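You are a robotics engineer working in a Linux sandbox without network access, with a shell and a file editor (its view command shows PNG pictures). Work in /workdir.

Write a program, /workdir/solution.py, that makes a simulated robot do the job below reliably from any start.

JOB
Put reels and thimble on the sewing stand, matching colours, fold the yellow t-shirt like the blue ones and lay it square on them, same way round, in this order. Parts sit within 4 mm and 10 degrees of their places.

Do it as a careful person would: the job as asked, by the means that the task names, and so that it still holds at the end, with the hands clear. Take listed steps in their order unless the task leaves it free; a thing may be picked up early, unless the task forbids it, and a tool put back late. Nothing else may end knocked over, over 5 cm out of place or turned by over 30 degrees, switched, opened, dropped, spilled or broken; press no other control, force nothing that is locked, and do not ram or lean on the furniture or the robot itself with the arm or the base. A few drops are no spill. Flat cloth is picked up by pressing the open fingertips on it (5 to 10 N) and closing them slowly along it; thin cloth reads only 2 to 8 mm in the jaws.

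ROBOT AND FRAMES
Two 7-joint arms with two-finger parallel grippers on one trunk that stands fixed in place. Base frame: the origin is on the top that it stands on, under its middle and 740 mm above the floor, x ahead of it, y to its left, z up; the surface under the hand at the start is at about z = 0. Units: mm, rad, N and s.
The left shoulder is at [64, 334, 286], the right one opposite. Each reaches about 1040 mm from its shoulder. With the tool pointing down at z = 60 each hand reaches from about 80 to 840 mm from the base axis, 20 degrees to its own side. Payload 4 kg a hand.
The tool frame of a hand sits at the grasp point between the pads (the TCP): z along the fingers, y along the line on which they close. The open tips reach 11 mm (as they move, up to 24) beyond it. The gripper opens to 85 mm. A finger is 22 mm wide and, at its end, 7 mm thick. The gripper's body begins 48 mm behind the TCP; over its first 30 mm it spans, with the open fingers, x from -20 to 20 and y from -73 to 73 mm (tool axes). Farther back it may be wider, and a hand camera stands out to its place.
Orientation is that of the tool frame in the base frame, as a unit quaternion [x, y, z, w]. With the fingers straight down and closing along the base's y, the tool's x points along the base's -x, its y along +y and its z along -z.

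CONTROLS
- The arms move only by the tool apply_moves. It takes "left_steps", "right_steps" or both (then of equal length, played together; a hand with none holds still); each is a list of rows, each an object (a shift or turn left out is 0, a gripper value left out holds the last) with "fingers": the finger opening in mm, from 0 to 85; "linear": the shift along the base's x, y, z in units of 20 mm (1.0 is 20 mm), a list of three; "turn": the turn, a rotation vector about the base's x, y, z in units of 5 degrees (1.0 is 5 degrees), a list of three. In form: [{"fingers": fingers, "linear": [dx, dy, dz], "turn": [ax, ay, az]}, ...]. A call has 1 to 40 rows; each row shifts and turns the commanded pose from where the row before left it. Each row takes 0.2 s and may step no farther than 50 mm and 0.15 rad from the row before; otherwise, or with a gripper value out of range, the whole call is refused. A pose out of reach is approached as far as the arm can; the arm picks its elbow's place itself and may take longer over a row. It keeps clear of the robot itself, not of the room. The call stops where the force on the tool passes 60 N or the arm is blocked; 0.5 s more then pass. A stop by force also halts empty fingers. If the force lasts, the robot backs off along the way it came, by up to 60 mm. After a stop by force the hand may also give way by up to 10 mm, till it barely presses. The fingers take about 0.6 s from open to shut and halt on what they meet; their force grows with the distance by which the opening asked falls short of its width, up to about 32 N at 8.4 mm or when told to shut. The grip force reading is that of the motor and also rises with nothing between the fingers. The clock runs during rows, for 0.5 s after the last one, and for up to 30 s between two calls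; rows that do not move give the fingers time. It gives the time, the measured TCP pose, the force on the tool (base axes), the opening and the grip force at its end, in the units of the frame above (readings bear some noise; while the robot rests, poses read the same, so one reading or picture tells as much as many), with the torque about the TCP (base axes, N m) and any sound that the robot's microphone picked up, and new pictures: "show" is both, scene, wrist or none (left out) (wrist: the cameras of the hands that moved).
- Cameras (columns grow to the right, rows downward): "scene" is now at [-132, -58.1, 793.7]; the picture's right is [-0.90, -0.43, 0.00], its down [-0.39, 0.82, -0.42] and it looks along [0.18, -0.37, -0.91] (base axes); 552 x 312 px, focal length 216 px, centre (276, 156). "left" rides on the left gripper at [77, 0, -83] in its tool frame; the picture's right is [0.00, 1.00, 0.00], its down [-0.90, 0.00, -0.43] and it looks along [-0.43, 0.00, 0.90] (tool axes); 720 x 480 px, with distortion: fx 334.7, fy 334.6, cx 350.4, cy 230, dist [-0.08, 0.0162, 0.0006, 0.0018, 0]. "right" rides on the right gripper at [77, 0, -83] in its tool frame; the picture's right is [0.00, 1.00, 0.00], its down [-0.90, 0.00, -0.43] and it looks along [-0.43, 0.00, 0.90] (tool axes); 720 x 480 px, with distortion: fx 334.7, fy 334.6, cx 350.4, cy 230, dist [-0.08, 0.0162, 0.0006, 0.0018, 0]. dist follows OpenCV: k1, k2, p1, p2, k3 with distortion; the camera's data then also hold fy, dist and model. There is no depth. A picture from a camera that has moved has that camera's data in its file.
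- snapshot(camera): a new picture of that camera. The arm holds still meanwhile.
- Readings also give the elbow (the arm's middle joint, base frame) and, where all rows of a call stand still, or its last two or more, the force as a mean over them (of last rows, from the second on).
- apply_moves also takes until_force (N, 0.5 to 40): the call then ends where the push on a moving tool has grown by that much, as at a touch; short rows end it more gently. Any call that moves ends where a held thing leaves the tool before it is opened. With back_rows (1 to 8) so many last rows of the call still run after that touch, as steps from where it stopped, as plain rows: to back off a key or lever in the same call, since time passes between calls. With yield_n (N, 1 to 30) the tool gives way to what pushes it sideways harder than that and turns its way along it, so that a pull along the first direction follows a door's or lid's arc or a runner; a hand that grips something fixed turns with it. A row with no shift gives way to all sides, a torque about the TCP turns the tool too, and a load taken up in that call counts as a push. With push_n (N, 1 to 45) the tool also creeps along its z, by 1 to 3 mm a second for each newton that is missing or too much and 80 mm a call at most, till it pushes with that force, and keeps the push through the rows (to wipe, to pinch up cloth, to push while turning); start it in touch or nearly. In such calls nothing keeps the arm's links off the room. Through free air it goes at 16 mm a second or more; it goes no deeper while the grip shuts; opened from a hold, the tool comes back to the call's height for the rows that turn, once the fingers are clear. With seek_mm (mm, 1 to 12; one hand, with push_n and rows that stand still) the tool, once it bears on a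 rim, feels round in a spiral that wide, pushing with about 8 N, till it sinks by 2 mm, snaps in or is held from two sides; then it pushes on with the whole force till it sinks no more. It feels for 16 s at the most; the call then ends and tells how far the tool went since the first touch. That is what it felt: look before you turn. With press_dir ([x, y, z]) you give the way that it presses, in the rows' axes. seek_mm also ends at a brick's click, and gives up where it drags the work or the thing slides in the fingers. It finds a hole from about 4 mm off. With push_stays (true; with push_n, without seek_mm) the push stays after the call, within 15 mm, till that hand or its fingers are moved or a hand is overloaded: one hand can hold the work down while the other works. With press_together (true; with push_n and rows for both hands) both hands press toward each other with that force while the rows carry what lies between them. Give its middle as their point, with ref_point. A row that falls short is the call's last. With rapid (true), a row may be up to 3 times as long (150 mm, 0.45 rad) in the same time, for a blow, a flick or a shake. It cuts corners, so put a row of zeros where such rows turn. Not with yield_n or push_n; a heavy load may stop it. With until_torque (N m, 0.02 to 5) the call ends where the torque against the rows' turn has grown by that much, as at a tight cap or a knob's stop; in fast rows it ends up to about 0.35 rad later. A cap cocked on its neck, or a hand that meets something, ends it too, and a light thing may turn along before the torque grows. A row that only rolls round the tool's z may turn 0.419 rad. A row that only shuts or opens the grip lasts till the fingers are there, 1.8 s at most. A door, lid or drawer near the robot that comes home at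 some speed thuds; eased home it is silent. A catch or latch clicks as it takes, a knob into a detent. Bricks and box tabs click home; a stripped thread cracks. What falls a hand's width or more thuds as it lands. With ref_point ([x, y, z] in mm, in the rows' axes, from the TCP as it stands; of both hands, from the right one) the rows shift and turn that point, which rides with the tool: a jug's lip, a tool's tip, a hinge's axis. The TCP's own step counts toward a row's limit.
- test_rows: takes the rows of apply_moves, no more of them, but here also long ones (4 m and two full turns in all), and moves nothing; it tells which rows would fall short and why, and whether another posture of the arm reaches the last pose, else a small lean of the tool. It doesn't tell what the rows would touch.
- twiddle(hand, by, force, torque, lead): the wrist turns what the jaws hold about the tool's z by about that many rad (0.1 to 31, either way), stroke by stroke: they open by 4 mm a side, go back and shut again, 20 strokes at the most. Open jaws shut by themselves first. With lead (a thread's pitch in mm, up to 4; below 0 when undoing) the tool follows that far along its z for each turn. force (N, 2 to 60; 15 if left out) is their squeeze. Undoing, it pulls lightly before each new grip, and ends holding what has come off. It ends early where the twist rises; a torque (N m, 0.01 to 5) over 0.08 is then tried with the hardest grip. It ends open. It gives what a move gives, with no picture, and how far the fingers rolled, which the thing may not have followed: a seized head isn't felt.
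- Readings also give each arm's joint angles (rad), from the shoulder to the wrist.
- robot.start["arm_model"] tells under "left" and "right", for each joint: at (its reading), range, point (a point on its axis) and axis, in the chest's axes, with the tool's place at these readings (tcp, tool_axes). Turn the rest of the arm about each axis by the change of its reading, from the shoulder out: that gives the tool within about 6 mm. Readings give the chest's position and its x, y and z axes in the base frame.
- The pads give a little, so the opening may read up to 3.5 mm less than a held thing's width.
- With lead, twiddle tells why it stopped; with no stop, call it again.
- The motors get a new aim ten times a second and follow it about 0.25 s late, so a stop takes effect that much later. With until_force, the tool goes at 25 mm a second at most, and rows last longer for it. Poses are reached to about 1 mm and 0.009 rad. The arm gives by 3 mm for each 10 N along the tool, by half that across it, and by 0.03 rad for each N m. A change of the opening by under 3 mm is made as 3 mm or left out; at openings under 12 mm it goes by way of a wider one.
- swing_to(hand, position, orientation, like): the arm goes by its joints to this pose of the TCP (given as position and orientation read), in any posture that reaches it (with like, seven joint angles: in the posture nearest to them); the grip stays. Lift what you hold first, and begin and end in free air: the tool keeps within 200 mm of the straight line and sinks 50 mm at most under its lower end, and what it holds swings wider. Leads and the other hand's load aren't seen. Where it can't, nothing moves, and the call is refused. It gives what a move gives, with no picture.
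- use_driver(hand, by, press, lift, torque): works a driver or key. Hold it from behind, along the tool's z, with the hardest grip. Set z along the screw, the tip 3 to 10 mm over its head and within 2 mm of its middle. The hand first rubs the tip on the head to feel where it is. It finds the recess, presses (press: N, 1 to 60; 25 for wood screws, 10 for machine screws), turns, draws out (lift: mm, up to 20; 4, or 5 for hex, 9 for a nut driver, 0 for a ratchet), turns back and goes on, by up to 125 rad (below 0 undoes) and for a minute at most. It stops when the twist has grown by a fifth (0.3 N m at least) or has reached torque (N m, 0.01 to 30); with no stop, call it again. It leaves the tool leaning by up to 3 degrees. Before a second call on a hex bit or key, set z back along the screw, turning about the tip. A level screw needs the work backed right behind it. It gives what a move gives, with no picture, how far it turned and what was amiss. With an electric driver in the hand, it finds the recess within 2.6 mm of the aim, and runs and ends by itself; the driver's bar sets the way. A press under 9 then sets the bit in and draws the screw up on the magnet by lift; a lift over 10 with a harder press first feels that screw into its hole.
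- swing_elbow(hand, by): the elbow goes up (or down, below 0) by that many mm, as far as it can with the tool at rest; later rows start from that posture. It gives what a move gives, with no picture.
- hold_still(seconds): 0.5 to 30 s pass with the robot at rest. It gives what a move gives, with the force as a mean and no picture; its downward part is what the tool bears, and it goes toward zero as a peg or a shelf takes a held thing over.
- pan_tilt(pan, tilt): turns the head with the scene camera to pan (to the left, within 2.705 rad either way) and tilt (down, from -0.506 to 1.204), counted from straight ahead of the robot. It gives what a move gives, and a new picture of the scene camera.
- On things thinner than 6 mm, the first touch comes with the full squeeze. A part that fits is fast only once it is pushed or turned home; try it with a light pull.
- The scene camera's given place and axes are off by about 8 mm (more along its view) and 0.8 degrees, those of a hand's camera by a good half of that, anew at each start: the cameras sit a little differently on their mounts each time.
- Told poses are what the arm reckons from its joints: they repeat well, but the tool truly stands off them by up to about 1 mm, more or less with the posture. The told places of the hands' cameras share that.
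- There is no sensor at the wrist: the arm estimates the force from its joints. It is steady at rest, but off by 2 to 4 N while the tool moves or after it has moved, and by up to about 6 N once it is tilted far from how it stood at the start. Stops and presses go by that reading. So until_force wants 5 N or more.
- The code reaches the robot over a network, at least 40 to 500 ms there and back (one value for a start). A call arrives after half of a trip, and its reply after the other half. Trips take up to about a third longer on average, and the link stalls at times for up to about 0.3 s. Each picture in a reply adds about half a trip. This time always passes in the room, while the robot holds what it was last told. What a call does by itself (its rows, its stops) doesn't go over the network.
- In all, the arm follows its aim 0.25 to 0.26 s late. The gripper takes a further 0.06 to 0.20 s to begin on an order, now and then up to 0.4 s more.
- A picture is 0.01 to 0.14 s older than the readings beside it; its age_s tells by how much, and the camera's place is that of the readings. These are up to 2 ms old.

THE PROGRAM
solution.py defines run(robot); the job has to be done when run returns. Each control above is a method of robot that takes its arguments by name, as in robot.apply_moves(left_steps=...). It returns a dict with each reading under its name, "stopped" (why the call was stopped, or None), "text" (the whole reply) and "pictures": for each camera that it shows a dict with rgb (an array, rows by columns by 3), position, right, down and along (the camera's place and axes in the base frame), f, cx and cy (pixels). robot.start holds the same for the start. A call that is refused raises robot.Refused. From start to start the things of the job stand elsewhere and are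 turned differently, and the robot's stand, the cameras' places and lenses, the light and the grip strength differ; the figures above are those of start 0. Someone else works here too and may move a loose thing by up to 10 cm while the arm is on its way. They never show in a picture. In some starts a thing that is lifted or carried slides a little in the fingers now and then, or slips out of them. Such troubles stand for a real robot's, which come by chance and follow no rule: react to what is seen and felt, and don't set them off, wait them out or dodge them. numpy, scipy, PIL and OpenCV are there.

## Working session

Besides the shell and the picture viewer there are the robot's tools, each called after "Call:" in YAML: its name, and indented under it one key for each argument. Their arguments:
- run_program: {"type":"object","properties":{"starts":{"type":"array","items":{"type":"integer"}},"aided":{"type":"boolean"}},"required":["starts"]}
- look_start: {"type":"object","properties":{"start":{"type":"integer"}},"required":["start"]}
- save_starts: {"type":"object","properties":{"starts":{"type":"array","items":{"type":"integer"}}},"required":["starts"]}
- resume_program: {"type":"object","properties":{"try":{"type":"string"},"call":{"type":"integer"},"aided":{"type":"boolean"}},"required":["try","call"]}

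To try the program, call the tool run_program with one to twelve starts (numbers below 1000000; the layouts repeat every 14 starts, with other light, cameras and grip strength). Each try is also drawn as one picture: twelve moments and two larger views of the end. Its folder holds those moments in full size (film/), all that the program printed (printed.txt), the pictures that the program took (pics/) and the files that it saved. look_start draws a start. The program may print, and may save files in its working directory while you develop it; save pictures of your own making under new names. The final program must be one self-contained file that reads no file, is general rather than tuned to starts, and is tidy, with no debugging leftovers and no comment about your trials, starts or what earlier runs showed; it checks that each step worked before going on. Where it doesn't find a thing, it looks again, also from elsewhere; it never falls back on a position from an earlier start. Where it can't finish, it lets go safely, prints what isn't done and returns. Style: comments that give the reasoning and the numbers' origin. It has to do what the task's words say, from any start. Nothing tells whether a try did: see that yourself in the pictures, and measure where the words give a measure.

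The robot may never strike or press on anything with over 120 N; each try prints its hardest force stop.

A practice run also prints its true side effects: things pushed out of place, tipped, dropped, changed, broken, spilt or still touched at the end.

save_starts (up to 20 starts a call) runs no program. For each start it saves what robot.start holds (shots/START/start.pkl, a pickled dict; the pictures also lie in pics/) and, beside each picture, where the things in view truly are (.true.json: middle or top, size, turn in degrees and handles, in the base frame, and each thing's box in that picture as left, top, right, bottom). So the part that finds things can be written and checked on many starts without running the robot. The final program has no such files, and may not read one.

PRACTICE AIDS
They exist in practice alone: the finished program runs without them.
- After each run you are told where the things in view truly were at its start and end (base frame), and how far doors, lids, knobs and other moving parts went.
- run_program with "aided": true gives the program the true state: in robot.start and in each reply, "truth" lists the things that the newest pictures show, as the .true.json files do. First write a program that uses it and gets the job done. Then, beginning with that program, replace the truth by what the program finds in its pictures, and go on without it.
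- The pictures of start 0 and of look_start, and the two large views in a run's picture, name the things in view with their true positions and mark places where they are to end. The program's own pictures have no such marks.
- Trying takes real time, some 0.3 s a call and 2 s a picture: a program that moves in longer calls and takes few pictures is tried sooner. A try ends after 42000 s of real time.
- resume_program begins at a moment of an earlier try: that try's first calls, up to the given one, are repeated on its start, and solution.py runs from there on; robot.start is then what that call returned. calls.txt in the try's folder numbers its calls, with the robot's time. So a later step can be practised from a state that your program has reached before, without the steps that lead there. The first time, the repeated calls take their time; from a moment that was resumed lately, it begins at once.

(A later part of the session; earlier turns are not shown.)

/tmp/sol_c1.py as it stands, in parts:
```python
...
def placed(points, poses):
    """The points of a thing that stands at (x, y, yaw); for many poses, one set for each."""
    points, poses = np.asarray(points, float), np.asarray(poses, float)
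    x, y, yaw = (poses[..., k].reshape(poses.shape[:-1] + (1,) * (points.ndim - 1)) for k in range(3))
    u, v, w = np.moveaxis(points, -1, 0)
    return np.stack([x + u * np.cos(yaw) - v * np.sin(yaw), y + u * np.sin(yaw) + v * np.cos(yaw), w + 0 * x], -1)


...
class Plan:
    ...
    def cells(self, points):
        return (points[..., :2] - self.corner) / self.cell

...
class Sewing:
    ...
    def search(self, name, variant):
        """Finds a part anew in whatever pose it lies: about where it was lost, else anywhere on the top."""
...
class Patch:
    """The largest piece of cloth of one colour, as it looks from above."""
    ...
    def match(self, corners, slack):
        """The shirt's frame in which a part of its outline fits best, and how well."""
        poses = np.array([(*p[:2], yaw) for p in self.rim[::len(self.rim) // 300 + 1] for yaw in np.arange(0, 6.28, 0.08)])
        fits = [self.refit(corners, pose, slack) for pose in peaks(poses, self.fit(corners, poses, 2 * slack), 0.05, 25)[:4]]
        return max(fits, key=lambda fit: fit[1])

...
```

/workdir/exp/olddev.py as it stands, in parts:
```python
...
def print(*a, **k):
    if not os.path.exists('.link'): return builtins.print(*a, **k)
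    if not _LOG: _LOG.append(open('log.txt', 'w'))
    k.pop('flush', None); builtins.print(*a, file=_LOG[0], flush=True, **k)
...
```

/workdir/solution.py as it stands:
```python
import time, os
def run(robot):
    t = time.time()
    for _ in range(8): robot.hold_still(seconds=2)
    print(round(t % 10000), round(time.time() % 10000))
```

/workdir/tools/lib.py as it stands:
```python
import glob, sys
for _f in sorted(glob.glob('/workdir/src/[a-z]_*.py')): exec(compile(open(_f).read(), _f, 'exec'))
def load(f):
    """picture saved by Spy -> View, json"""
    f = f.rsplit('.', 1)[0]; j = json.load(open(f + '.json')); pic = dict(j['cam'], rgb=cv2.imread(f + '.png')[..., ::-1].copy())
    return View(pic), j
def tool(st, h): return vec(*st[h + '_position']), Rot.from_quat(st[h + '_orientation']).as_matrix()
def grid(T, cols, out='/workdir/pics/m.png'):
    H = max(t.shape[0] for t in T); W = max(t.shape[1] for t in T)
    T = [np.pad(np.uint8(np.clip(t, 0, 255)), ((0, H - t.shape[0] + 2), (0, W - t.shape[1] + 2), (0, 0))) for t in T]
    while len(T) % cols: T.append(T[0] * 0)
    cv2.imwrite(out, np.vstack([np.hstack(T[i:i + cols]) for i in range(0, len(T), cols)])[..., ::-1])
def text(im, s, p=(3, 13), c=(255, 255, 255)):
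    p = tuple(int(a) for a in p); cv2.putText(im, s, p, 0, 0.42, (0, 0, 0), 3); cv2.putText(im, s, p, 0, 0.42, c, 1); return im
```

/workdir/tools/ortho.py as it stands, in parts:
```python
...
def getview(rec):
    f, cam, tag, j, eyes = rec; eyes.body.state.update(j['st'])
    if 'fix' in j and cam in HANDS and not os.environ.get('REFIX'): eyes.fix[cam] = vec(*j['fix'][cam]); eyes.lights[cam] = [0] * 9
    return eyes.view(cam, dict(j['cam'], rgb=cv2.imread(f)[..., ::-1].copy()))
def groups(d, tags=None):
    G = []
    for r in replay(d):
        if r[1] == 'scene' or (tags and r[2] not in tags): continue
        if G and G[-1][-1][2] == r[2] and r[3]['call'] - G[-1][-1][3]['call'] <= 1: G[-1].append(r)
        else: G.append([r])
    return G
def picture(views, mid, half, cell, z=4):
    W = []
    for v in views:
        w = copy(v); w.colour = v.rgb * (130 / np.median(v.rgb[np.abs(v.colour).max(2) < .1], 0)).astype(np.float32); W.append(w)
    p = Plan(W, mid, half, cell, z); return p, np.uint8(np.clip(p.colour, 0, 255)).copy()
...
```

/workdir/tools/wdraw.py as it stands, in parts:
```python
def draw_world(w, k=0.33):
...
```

Call:
run_program:
  starts: [9]
  aided: true

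```text
start 9: the program ran to its end; ended at 22 s after 8 calls; force stops 0; side effects: none; picture: runs/017_start9/film.png
truly, at the start (base frame, mm): sewing stand middle [121.0, -562.0, 31.0], turned 94.0 degrees; green thread reel middle [297.0, -531.0, 19.0], turned 175.0 degrees; blue thread reel middle [355.0, -482.0, 19.0], turned 116.0 degrees; red thread reel middle [406.0, -682.0, 19.0], turned 169.0 degrees; white thread reel middle [397.0, -800.0, 19.0], turned 21.0 degrees; brass thimble middle [485.0, -548.0, 12.0], turned -42.0 degrees; yellow t-shirt middle [354.0, -326.0, 33.0], its own corners (two of the hem, then the upper outer ends) [[364.0, -392.0, 2.0], [376.0, -361.0, 1.0], [321.0, -260.0, 1.0], [397.0, -398.0, 1.0]], the middle of its top edge [329.0, -377.0, 31.0], 21% lying open; leaflet middle [-82.0, -668.0, 133.0], turned 90.0 degrees; folded blue t-shirt middle [330.0, -2.0, 31.0], turned 69.0 degrees; folded blue t-shirt middle [336.0, 1.0, 10.0], turned 66.0 degrees
truly, at the end (base frame, mm): sewing stand middle [121.0, -562.0, 31.0], turned 94.0 degrees; green thread reel middle [297.0, -531.0, 19.0], turned 175.0 degrees; blue thread reel middle [355.0, -482.0, 19.0], turned 116.0 degrees; red thread reel middle [406.0, -682.0, 19.0], turned 169.0 degrees; white thread reel middle [397.0, -800.0, 19.0], turned 21.0 degrees; brass thimble middle [485.0, -548.0, 12.0], turned -42.0 degrees; yellow t-shirt middle [354.0, -326.0, 33.0], its own corners (two of the hem, then the upper outer ends) [[364.0, -392.0, 2.0], [376.0, -361.0, 1.0], [321.0, -260.0, 1.0], [397.0, -398.0, 1.0]], the middle of its top edge [329.0, -377.0, 31.0], 21% lying open; leaflet middle [-82.0, -668.0, 133.0], turned 90.0 degrees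; folded blue t-shirt middle [330.0, -2.0, 31.0], turned 69.0 degrees; folded blue t-shirt middle [336.0, 1.0, 10.0], turned 66.0 degrees
432 445
```

```bash
cd /workdir && cp /tmp/sol_c1.py solution.py && cat tools/wdraw.py && cat > /tmp/w.py <<'E'
exec(open('/workdir/tools/lib.py').read()); exec(open('/workdir/tools/wdraw.py').read())
W = pickle.load(open('/workdir/tools/worlds.pkl', 'rb')); T=[]
for s,w in sorted(W.items()):
    im,px=draw_world(w); T.append(text(im,str(s))); print(s, np.int_(w['edges']).tolist(), np.int_(w['walls']).tolist(), w['pile']*(1,1,57.3), np.int_(w['things']['stand'][0]), list(w))
grid(T,4)
E
python3 /tmp/w.py; sed -n 1,75p src/d_find.py
```

```text
def draw_world(w, k=0.33):
    im = np.full((int(1400 * k), int(1100 * k), 3), 40, np.uint8)
    y1 = w['edges'][1][1] + 80
    def px(p): return (int((p[0] + 380) * k), int((y1 - p[1]) * k))
    cv2.rectangle(im, px(w['edges'][0] - 25), px(w['edges'][1] + 25), (150, 110, 60), -1)
    cv2.rectangle(im, px(w['edges'][0]), px(w['edges'][1]), (130, 130, 130), -1)
    cv2.rectangle(im, px(w['walls'][0]), px(w['walls'][1]), (255, 0, 0), 1)
    col = dict(leaflet=(240, 240, 240), pile=(40, 60, 200), shirt=(220, 200, 0), stand=(90, 40, 20), sewing=(90, 40, 20))
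    for n, L in w['things'].items():
        for x, y, r, h in L: cv2.circle(im, px((x, y)), int(r * k), col[n], -1)
    for x, y, r in ((0, 0, 35), (35, 0, 45), (60, 330, 55), (60, -330, 55)): cv2.circle(im, px((x, y)), int(r * k), (0, 0, 0), -1)
    return im, px
0 [[-244, -822], [462, 423]] [[-294, -969], [1463, 808]] [222.5  99.7  70.6] [  75 -671   59   50] ['edges', 'walls', 'things', 'truth', 'pile']
1 [[-188, -871], [518, 374]] [[-238, -921], [1463, 752]] [222.4  61.9  85.4] [ 281 -582   59   50] ['edges', 'walls', 'things', 'truth', 'pile']
2 [[-181, -871], [518, 367]] [[-231, -921], [1463, 752]] [185.   47.7 102.6] [ 152 -622   59   50] ['edges', 'walls', 'things', 'truth', 'pile']
3 [[-181, -871], [511, 374]] [[-231, -921], [1463, 759]] [135.9  -2.4  85.3] [ 185 -591   59   50] ['edges', 'walls', 'things', 'truth', 'pile']
4 [[-188, -864], [518, 367]] [[-238, -914], [1463, 752]] [163.1   3.7  78.5] [ 262 -586   59   50] ['edges', 'walls', 'things', 'truth', 'pile']
5 [[-342, -423], [364, 822]] [[-392, -473], [1435, 1200]] [107.9 566.7 100. ] [  53 -159   59   50] ['edges', 'walls', 'things', 'truth', 'pile']
7 [[-69, -423], [637, 822]] [[-1350, -808], [687, 969]] [354.1 -63.  280.5] [200 705  59  50] ['edges', 'walls', 'things', 'truth', 'pile']
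8 [[-286, -871], [413, 367]] [[-336, -921], [1463, 745]] [139.   87.7  78.2] [  46 -690   59   50] ['edges', 'walls', 'things', 'truth', 'pile']
10 [[-349, -423], [364, 822]] [[-399, -473], [1449, 1088]] [-16.6 599.4  70.6] [  -7 -161   59   50] ['edges', 'walls', 'things', 'truth', 'pile']
11 [[-342, -822], [371, 416]] [[-392, -976], [1463, 794]] [116.2  83.6  96.5] [  49 -579   59   50] ['edges', 'walls', 'things', 'truth', 'pile']
12 [[-195, -871], [511, 367]] [[-245, -921], [1463, 745]] [144.8  -6.3 120.2] [ 170 -628   59   50] ['edges', 'walls', 'things', 'truth', 'pile']
13 [[-195, -871], [511, 367]] [[-245, -921], [1463, 745]] [426.9 -19.  259. ] [ 123 -626   59   50] ['edges', 'walls', 'things', 'truth', 'pile']


# ---------------------------------------------------------------- finding things

def share(views, points, allowed):
    """Which share of each set of points has an allowed kind, over the pictures that show them."""
    hits = seen = 0
    for view in views:
        kind = view.shows(view.project(points))
        hits, seen = hits + (kind & allowed > 0), seen + (kind > 0)
    return ((hits + 0.004) / (seen + 0.01)).mean(-1)  # a hidden point counts 0.4


def edge_strength(view, curves, in_hand=False):
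    """Mean contrast across the edges of each trial; `curves` is trials by edges by points by 3."""
    uv = view.project(curves)
    across = unit(np.gradient(uv, axis=-2))[..., ::-1] * (-1.2, 1.2)
    step = norm(sample(view.colour, uv + across) - sample(view.colour, uv - across))
    return np.where(view.shows(uv) | in_hand, step / (step + 0.4), 0.15).mean((-1, -2))


CLEAR_EDGES = 0.36  # between a part that is there (0.45 and more) and chance edges (0.3 at most)


def peaks(poses, scores, least, apart):
    """The best poses that score enough and lie apart."""
    found = []
    for k in np.argsort(-scores)[:np.count_nonzero(scores > least)]:
        if all(norm(poses[k, :2] - pose[:2]) > apart for pose in found):
            found.append(poses[k])
    return found


def nearest_views(views, point, count=1):
    """The pictures that show most of a spot's surroundings, from nearest."""
    return sorted(views, key=lambda v: norm(v.eye - point) / v.focal[0] / share([v], point + ring(20), ANY) ** 3)[:count]


class Table:
    """The grey top inside its wooden rim, and how far the room is open beyond it."""

    RIM = 25.0

    def __init__(self, views):
        plan = Plan(views, vec(60, 0), 1400, cell=7.0, z=0.0)
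        middle = len(plan.kinds) // 2
        woody = ndimage.binary_dilation(plan.kinds & (WOOD | BROWN))
        self.edges, self.walls = np.zeros((2, 2)), np.zeros((2, 2))
        band = slice(middle - 50, middle + 50)  # the robot's own width is sure to be on the top
        for axis, (wood, seen) in enumerate(((woody, plan.kinds > 0), (woody.T, plan.kinds.T > 0))):
            lines, ends = (wood & seen)[band].sum(0) / (seen[band].sum(0) + 1), []
            for end, way in enumerate((-1, 1)):
                outward = lines[middle::way]
                edge = np.argmax(outward >= min(0.65, outward.max()))
                # Where the floorboards show well beyond the rim, no wall can be nearer.
                floor = plan.cell * np.argmin(np.append(ndimage.maximum_filter1d(outward[edge:], 3) > 0.35, False))
                self.edges[end, axis] = plan.points[middle, middle, axis] + way * (edge + 0.5) * plan.cell
                self.walls[end, axis] = self.edges[end, axis] + way * (floor if floor > 130 else 2 * self.RIM)
                ends.append(middle + way * edge)
            band = slice(*ends)
        self.middle = at(self.edges.mean(0))

    def inside(self, points):
        """How far within the rim points are."""
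        return np.minimum(points[..., :2] - self.edges[0], self.edges[1] - points[..., :2]).min(-1)

    def spots(self, spacing, yaws=(0,), near=None, radius=160, margin=RIM):
        """Poses to try: all over the top, or about a point."""
        low, high = self.edges + vec(-margin, margin)[:, None]
        if near is not None:
            low, high = np.maximum(low, near[:2] - radius), np.minimum(high, near[:2] + radius)
        return combinations(*(np.arange(a, b, spacing) for a, b in zip(low, high)), yaws)


def on_leaflet(*spots):
```

View /workdir/pics/m.png

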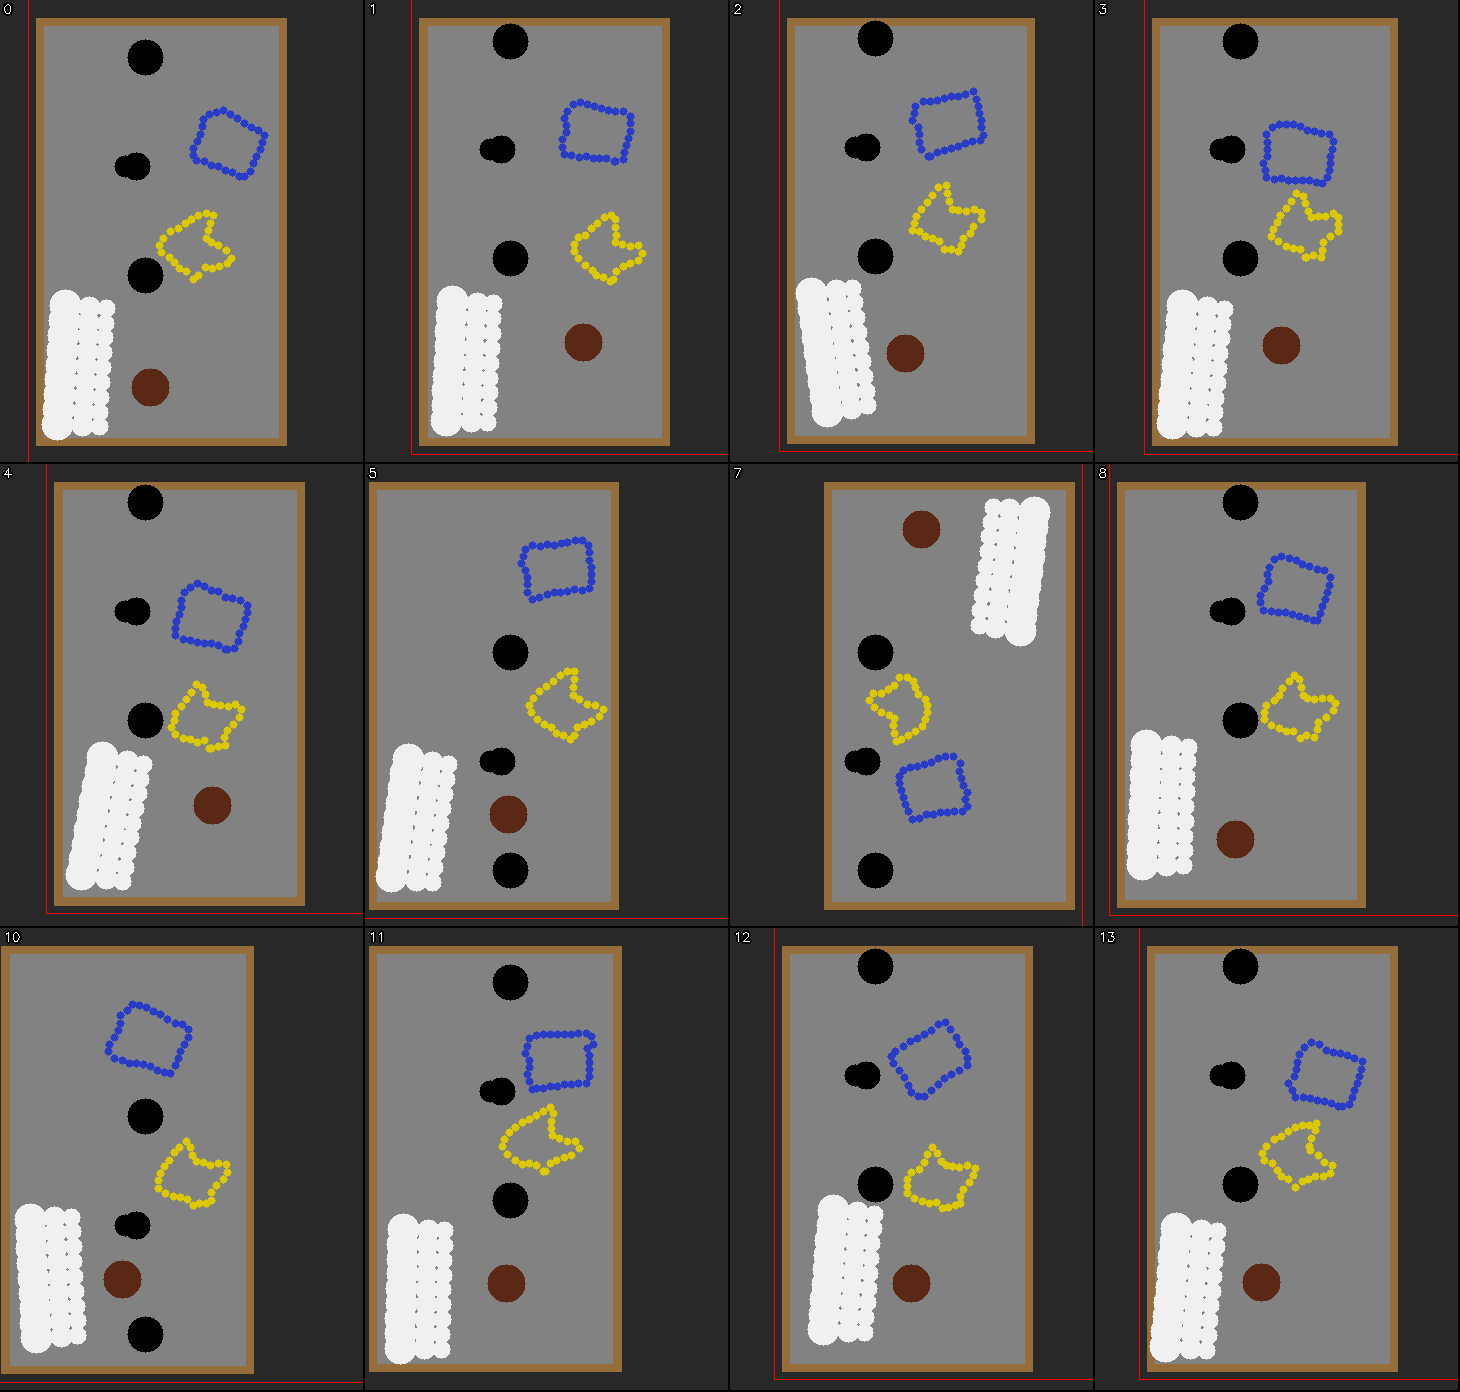

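```bash
cd /workdir && cat > /tmp/z.py <<'E'
import sys; sys.argv=['x']
src=open('/workdir/tools/ortho.py').read().split("if __name__")[0]; exec(src)
T=[]
for s in (0,6,13,20,23,27,41,9):
    g=groups(f'/workdir/runs/015_start{s}',['pile'])[0]; t=g[-1][3]['truth']['folded blue t-shirt']; V=[getview(r) for r in g]
    c=vec(*t['centre']); yaw=np.radians(t['yaw']); pose=vec(*placed((0,103.5,0),(*c[:2],yaw))[:2],yaw)
    p,im=picture(V,c,vec(165,165),0.85,38); im=np.uint8(np.clip(im*1.4,0,255))
    P=Patch(V,c,BLUE,38,260)
    for q in P.rim: im[tuple(np.clip(np.int32(p.cells(q))[::-1],0,len(im)-1))]=(255,255,0)
    cv2.polylines(im,[np.int32(p.cells(placed(FOLDED,pose)))],True,(255,0,0))
    print(s,V[0].eye-c, P.match(FOLDED,4), pose)
    T.append(text(im[::-1].copy(),str(s)))
grid(T,4)
E
python3 /tmp/z.py
```

```text
0 [ 12.3  -3.1 410.6] (array([414.2,  40.2,   4.4]), np.float32(0.34030014)) [210.4 101.1   1.2]
6 [  4.1  -2.7 408.8] (array([157.5, 163.2,   0.9]), np.float32(0.3448929)) [160.2 160.4   1. ]
13 [ 10.6   4.2 410.5] (array([224. ,  20.4,   1.3]), np.float32(0.35751778)) [215.6  22.    1.3]
20 [  8.3  -7.  413.6] (array([155.2, 161.6,   1. ]), np.float32(0.35027903)) [160.2 160.4   1. ]
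23 [  6.5  -3.  410.5] (array([435.4, -31.7,   4.4]), np.float32(0.32161182)) [233.4  35.1   1.2]
27 [ 18.2  16.  409.6] (array([423.4, -15.5,   4.5]), np.float32(0.35597557)) [215.6  22.    1.3]
41 [ 12.5  16.4 405.6] (array([424.7, -15.8,   4.5]), np.float32(0.3552261)) [215.6  22.    1.3]
9 [ 11.   -8.1 399.6] (array([231.5,  40. ,   1.2]), np.float32(0.3370497)) [233.4  35.1   1.2]
```

View /workdir/pics/m.png

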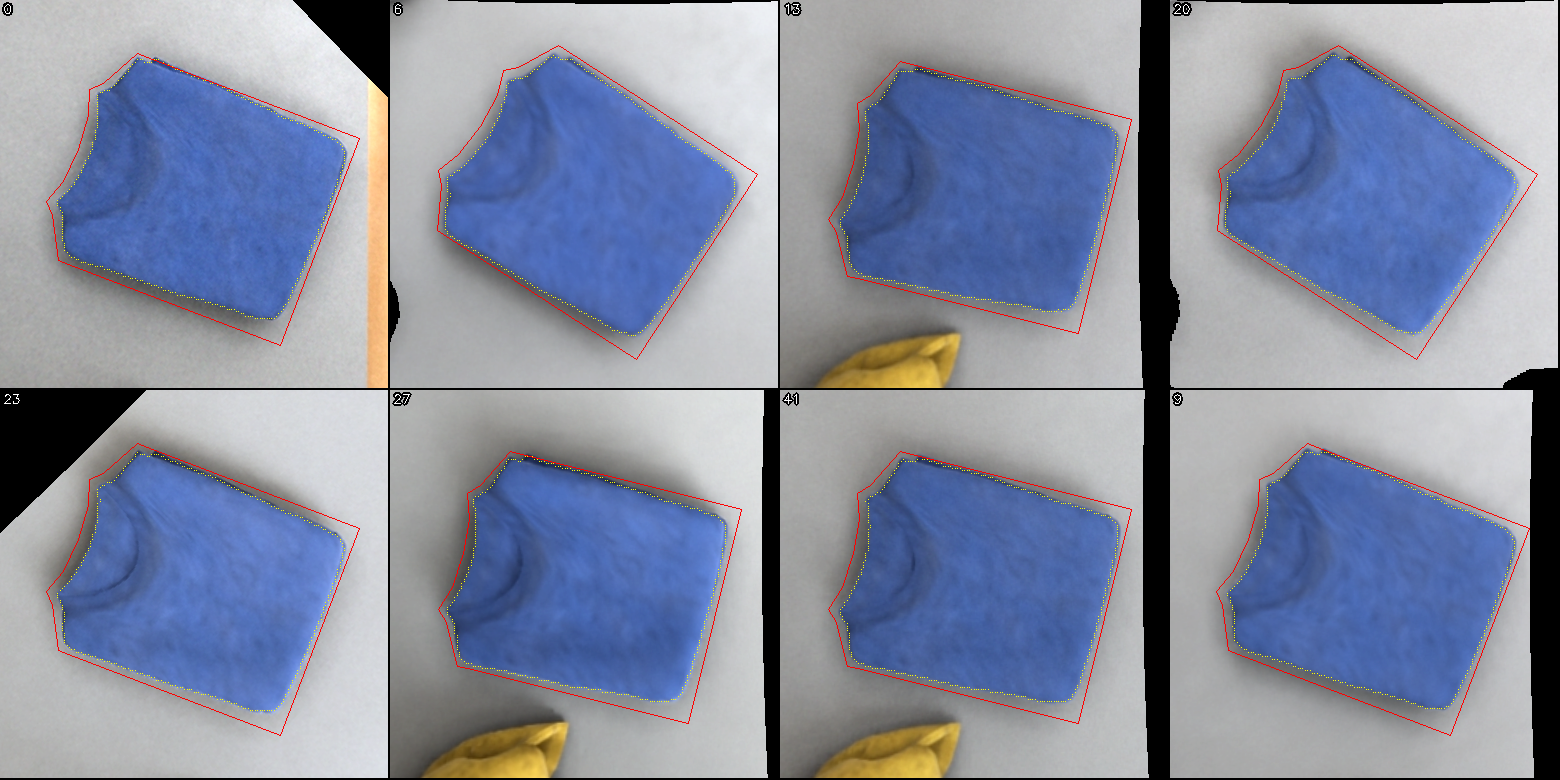

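```bash
cd /workdir && for s in 0 6 8 9 13 16 20 23 27 30 41; do echo $s $(grep -h LENGTH runs/015_start$s/log.txt | awk '{print $2}') '|' $(grep -hE '^#[0-9]+ (grab|pinch) 1 ' runs/015_start$s/log.txt | grep -oE ' w[0-9.]+|\+[0-9.]+ ' | tr -d '\n'); done; grep -h 'left the tool' runs/01[015]_start*/log.txt | awk '{print $2}' | sort | uniq -c; python3 - <<'E'
import re,glob
for r in ('007','008','009','010','011','015'):
    v=[]
    for f in glob.glob(f'/workdir/runs/{r}_start*/log.txt'):
        for l in open(f):
            m=re.search(r'\+([\d.]+) r(\d+)',l)
            if m and float(m[1])>2 and float(m[2])/float(m[1])>5: v.append(float(m[2])/float(m[1]))
    import numpy as np
    if v: print(r,len(v),np.percentile(v,[10,50,90]).round())
E
cat > /tmp/z.py <<'E'
import sys; sys.argv=['x']
src=open('/workdir/tools/ortho.py').read().split("if __name__")[0]; exec(src)
T=[]
for s in (0,6,13,20,27,41,9,16):
    for g in groups(f'/workdir/runs/015_start{s}',['trail'])[:3]:
        st=g[0][3]['st']; r=[r for r in g if st[r[1]+'_grip_width']>50][0]; t=g[-1][3]['truth']['yellow t-shirt']; V=[getview(r)]
        c=0.62*vec(*st[r[1]+'_position'])+0.38*vec(*st[OTHER[r[1]]+'_position'])
        p,im=picture(V,c,vec(130,220),1.5); im=im[::-1].copy()
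        for k, c in zip('0123N', t['own_corners'] + [t['neck']]):
            u = p.cells(vec(*c))
            if c[2]<60: text(im, k, (u[0] - 4, len(im) - u[1] + 4), (255, 120, 255))
        T.append(text(im,str(s)))
grid(T,9)
E
python3 /tmp/z.py
```

```text
0 522 | +2.6 w8.4+5.7 w8.0+1.3 w2.0+5.7 w3.6 w2.0
6 539 | +2.0 w7.2+1.2 w2.4+1.4 w2.4+2.1 w2.8 w4.0
8 410 444 521 | +1.9 w7.6+1.2 w3.6+1.8 w3.2+1.0 w2.3+1.2 w2.9
9 535 444 450 456 | +2.9 w4.0+2.6 w3.6+1.4 w2.0+2.4 w4.0+5.8 w2.8+1.4 w3.6+1.4 w2.0+1.4 w3.6
13 531 494 492 503 | +2.4 w7.0+1.3 w2.0+1.2 w2.3+2.2 w3.1+5.7 w3.5+1.3 w2.7+1.2 w2.3+1.2 w2.7
16 524 | +1.4 w1.8+5.6 w3.8+1.2 w2.1
20 540 | +1.8 w6.9+1.0 w2.6+1.2 w2.6
23 465 496 558 | +1.8 w6.9+5.7 w4.0+1.2 w3.3+5.7 w3.6+1.3 w2.3+5.6 w3.6 w2.6
27 522 | +2.1 w8.0+2.1 w3.6+1.2 w2.4+5.6 w2.0 w3.6
30 493 481 501 | +3.2 w2.3+1.1 w2.7+1.3 w2.7+5.6 w3.9+1.1 w2.7+5.7 w2.7 w2.3+5.7 w2.0 w3.1
41 512 | +1.9 w7.6+5.7 w6.1+1.2 w2.5+5.6 w2.5 w4.4
      3 pick
      1 run
      1 seat
      1 set_down
      5 stopped
009 155 [ 7. 13. 22.]
010 218 [ 8. 11. 19.]
015 256 [ 9. 20. 33.]
```

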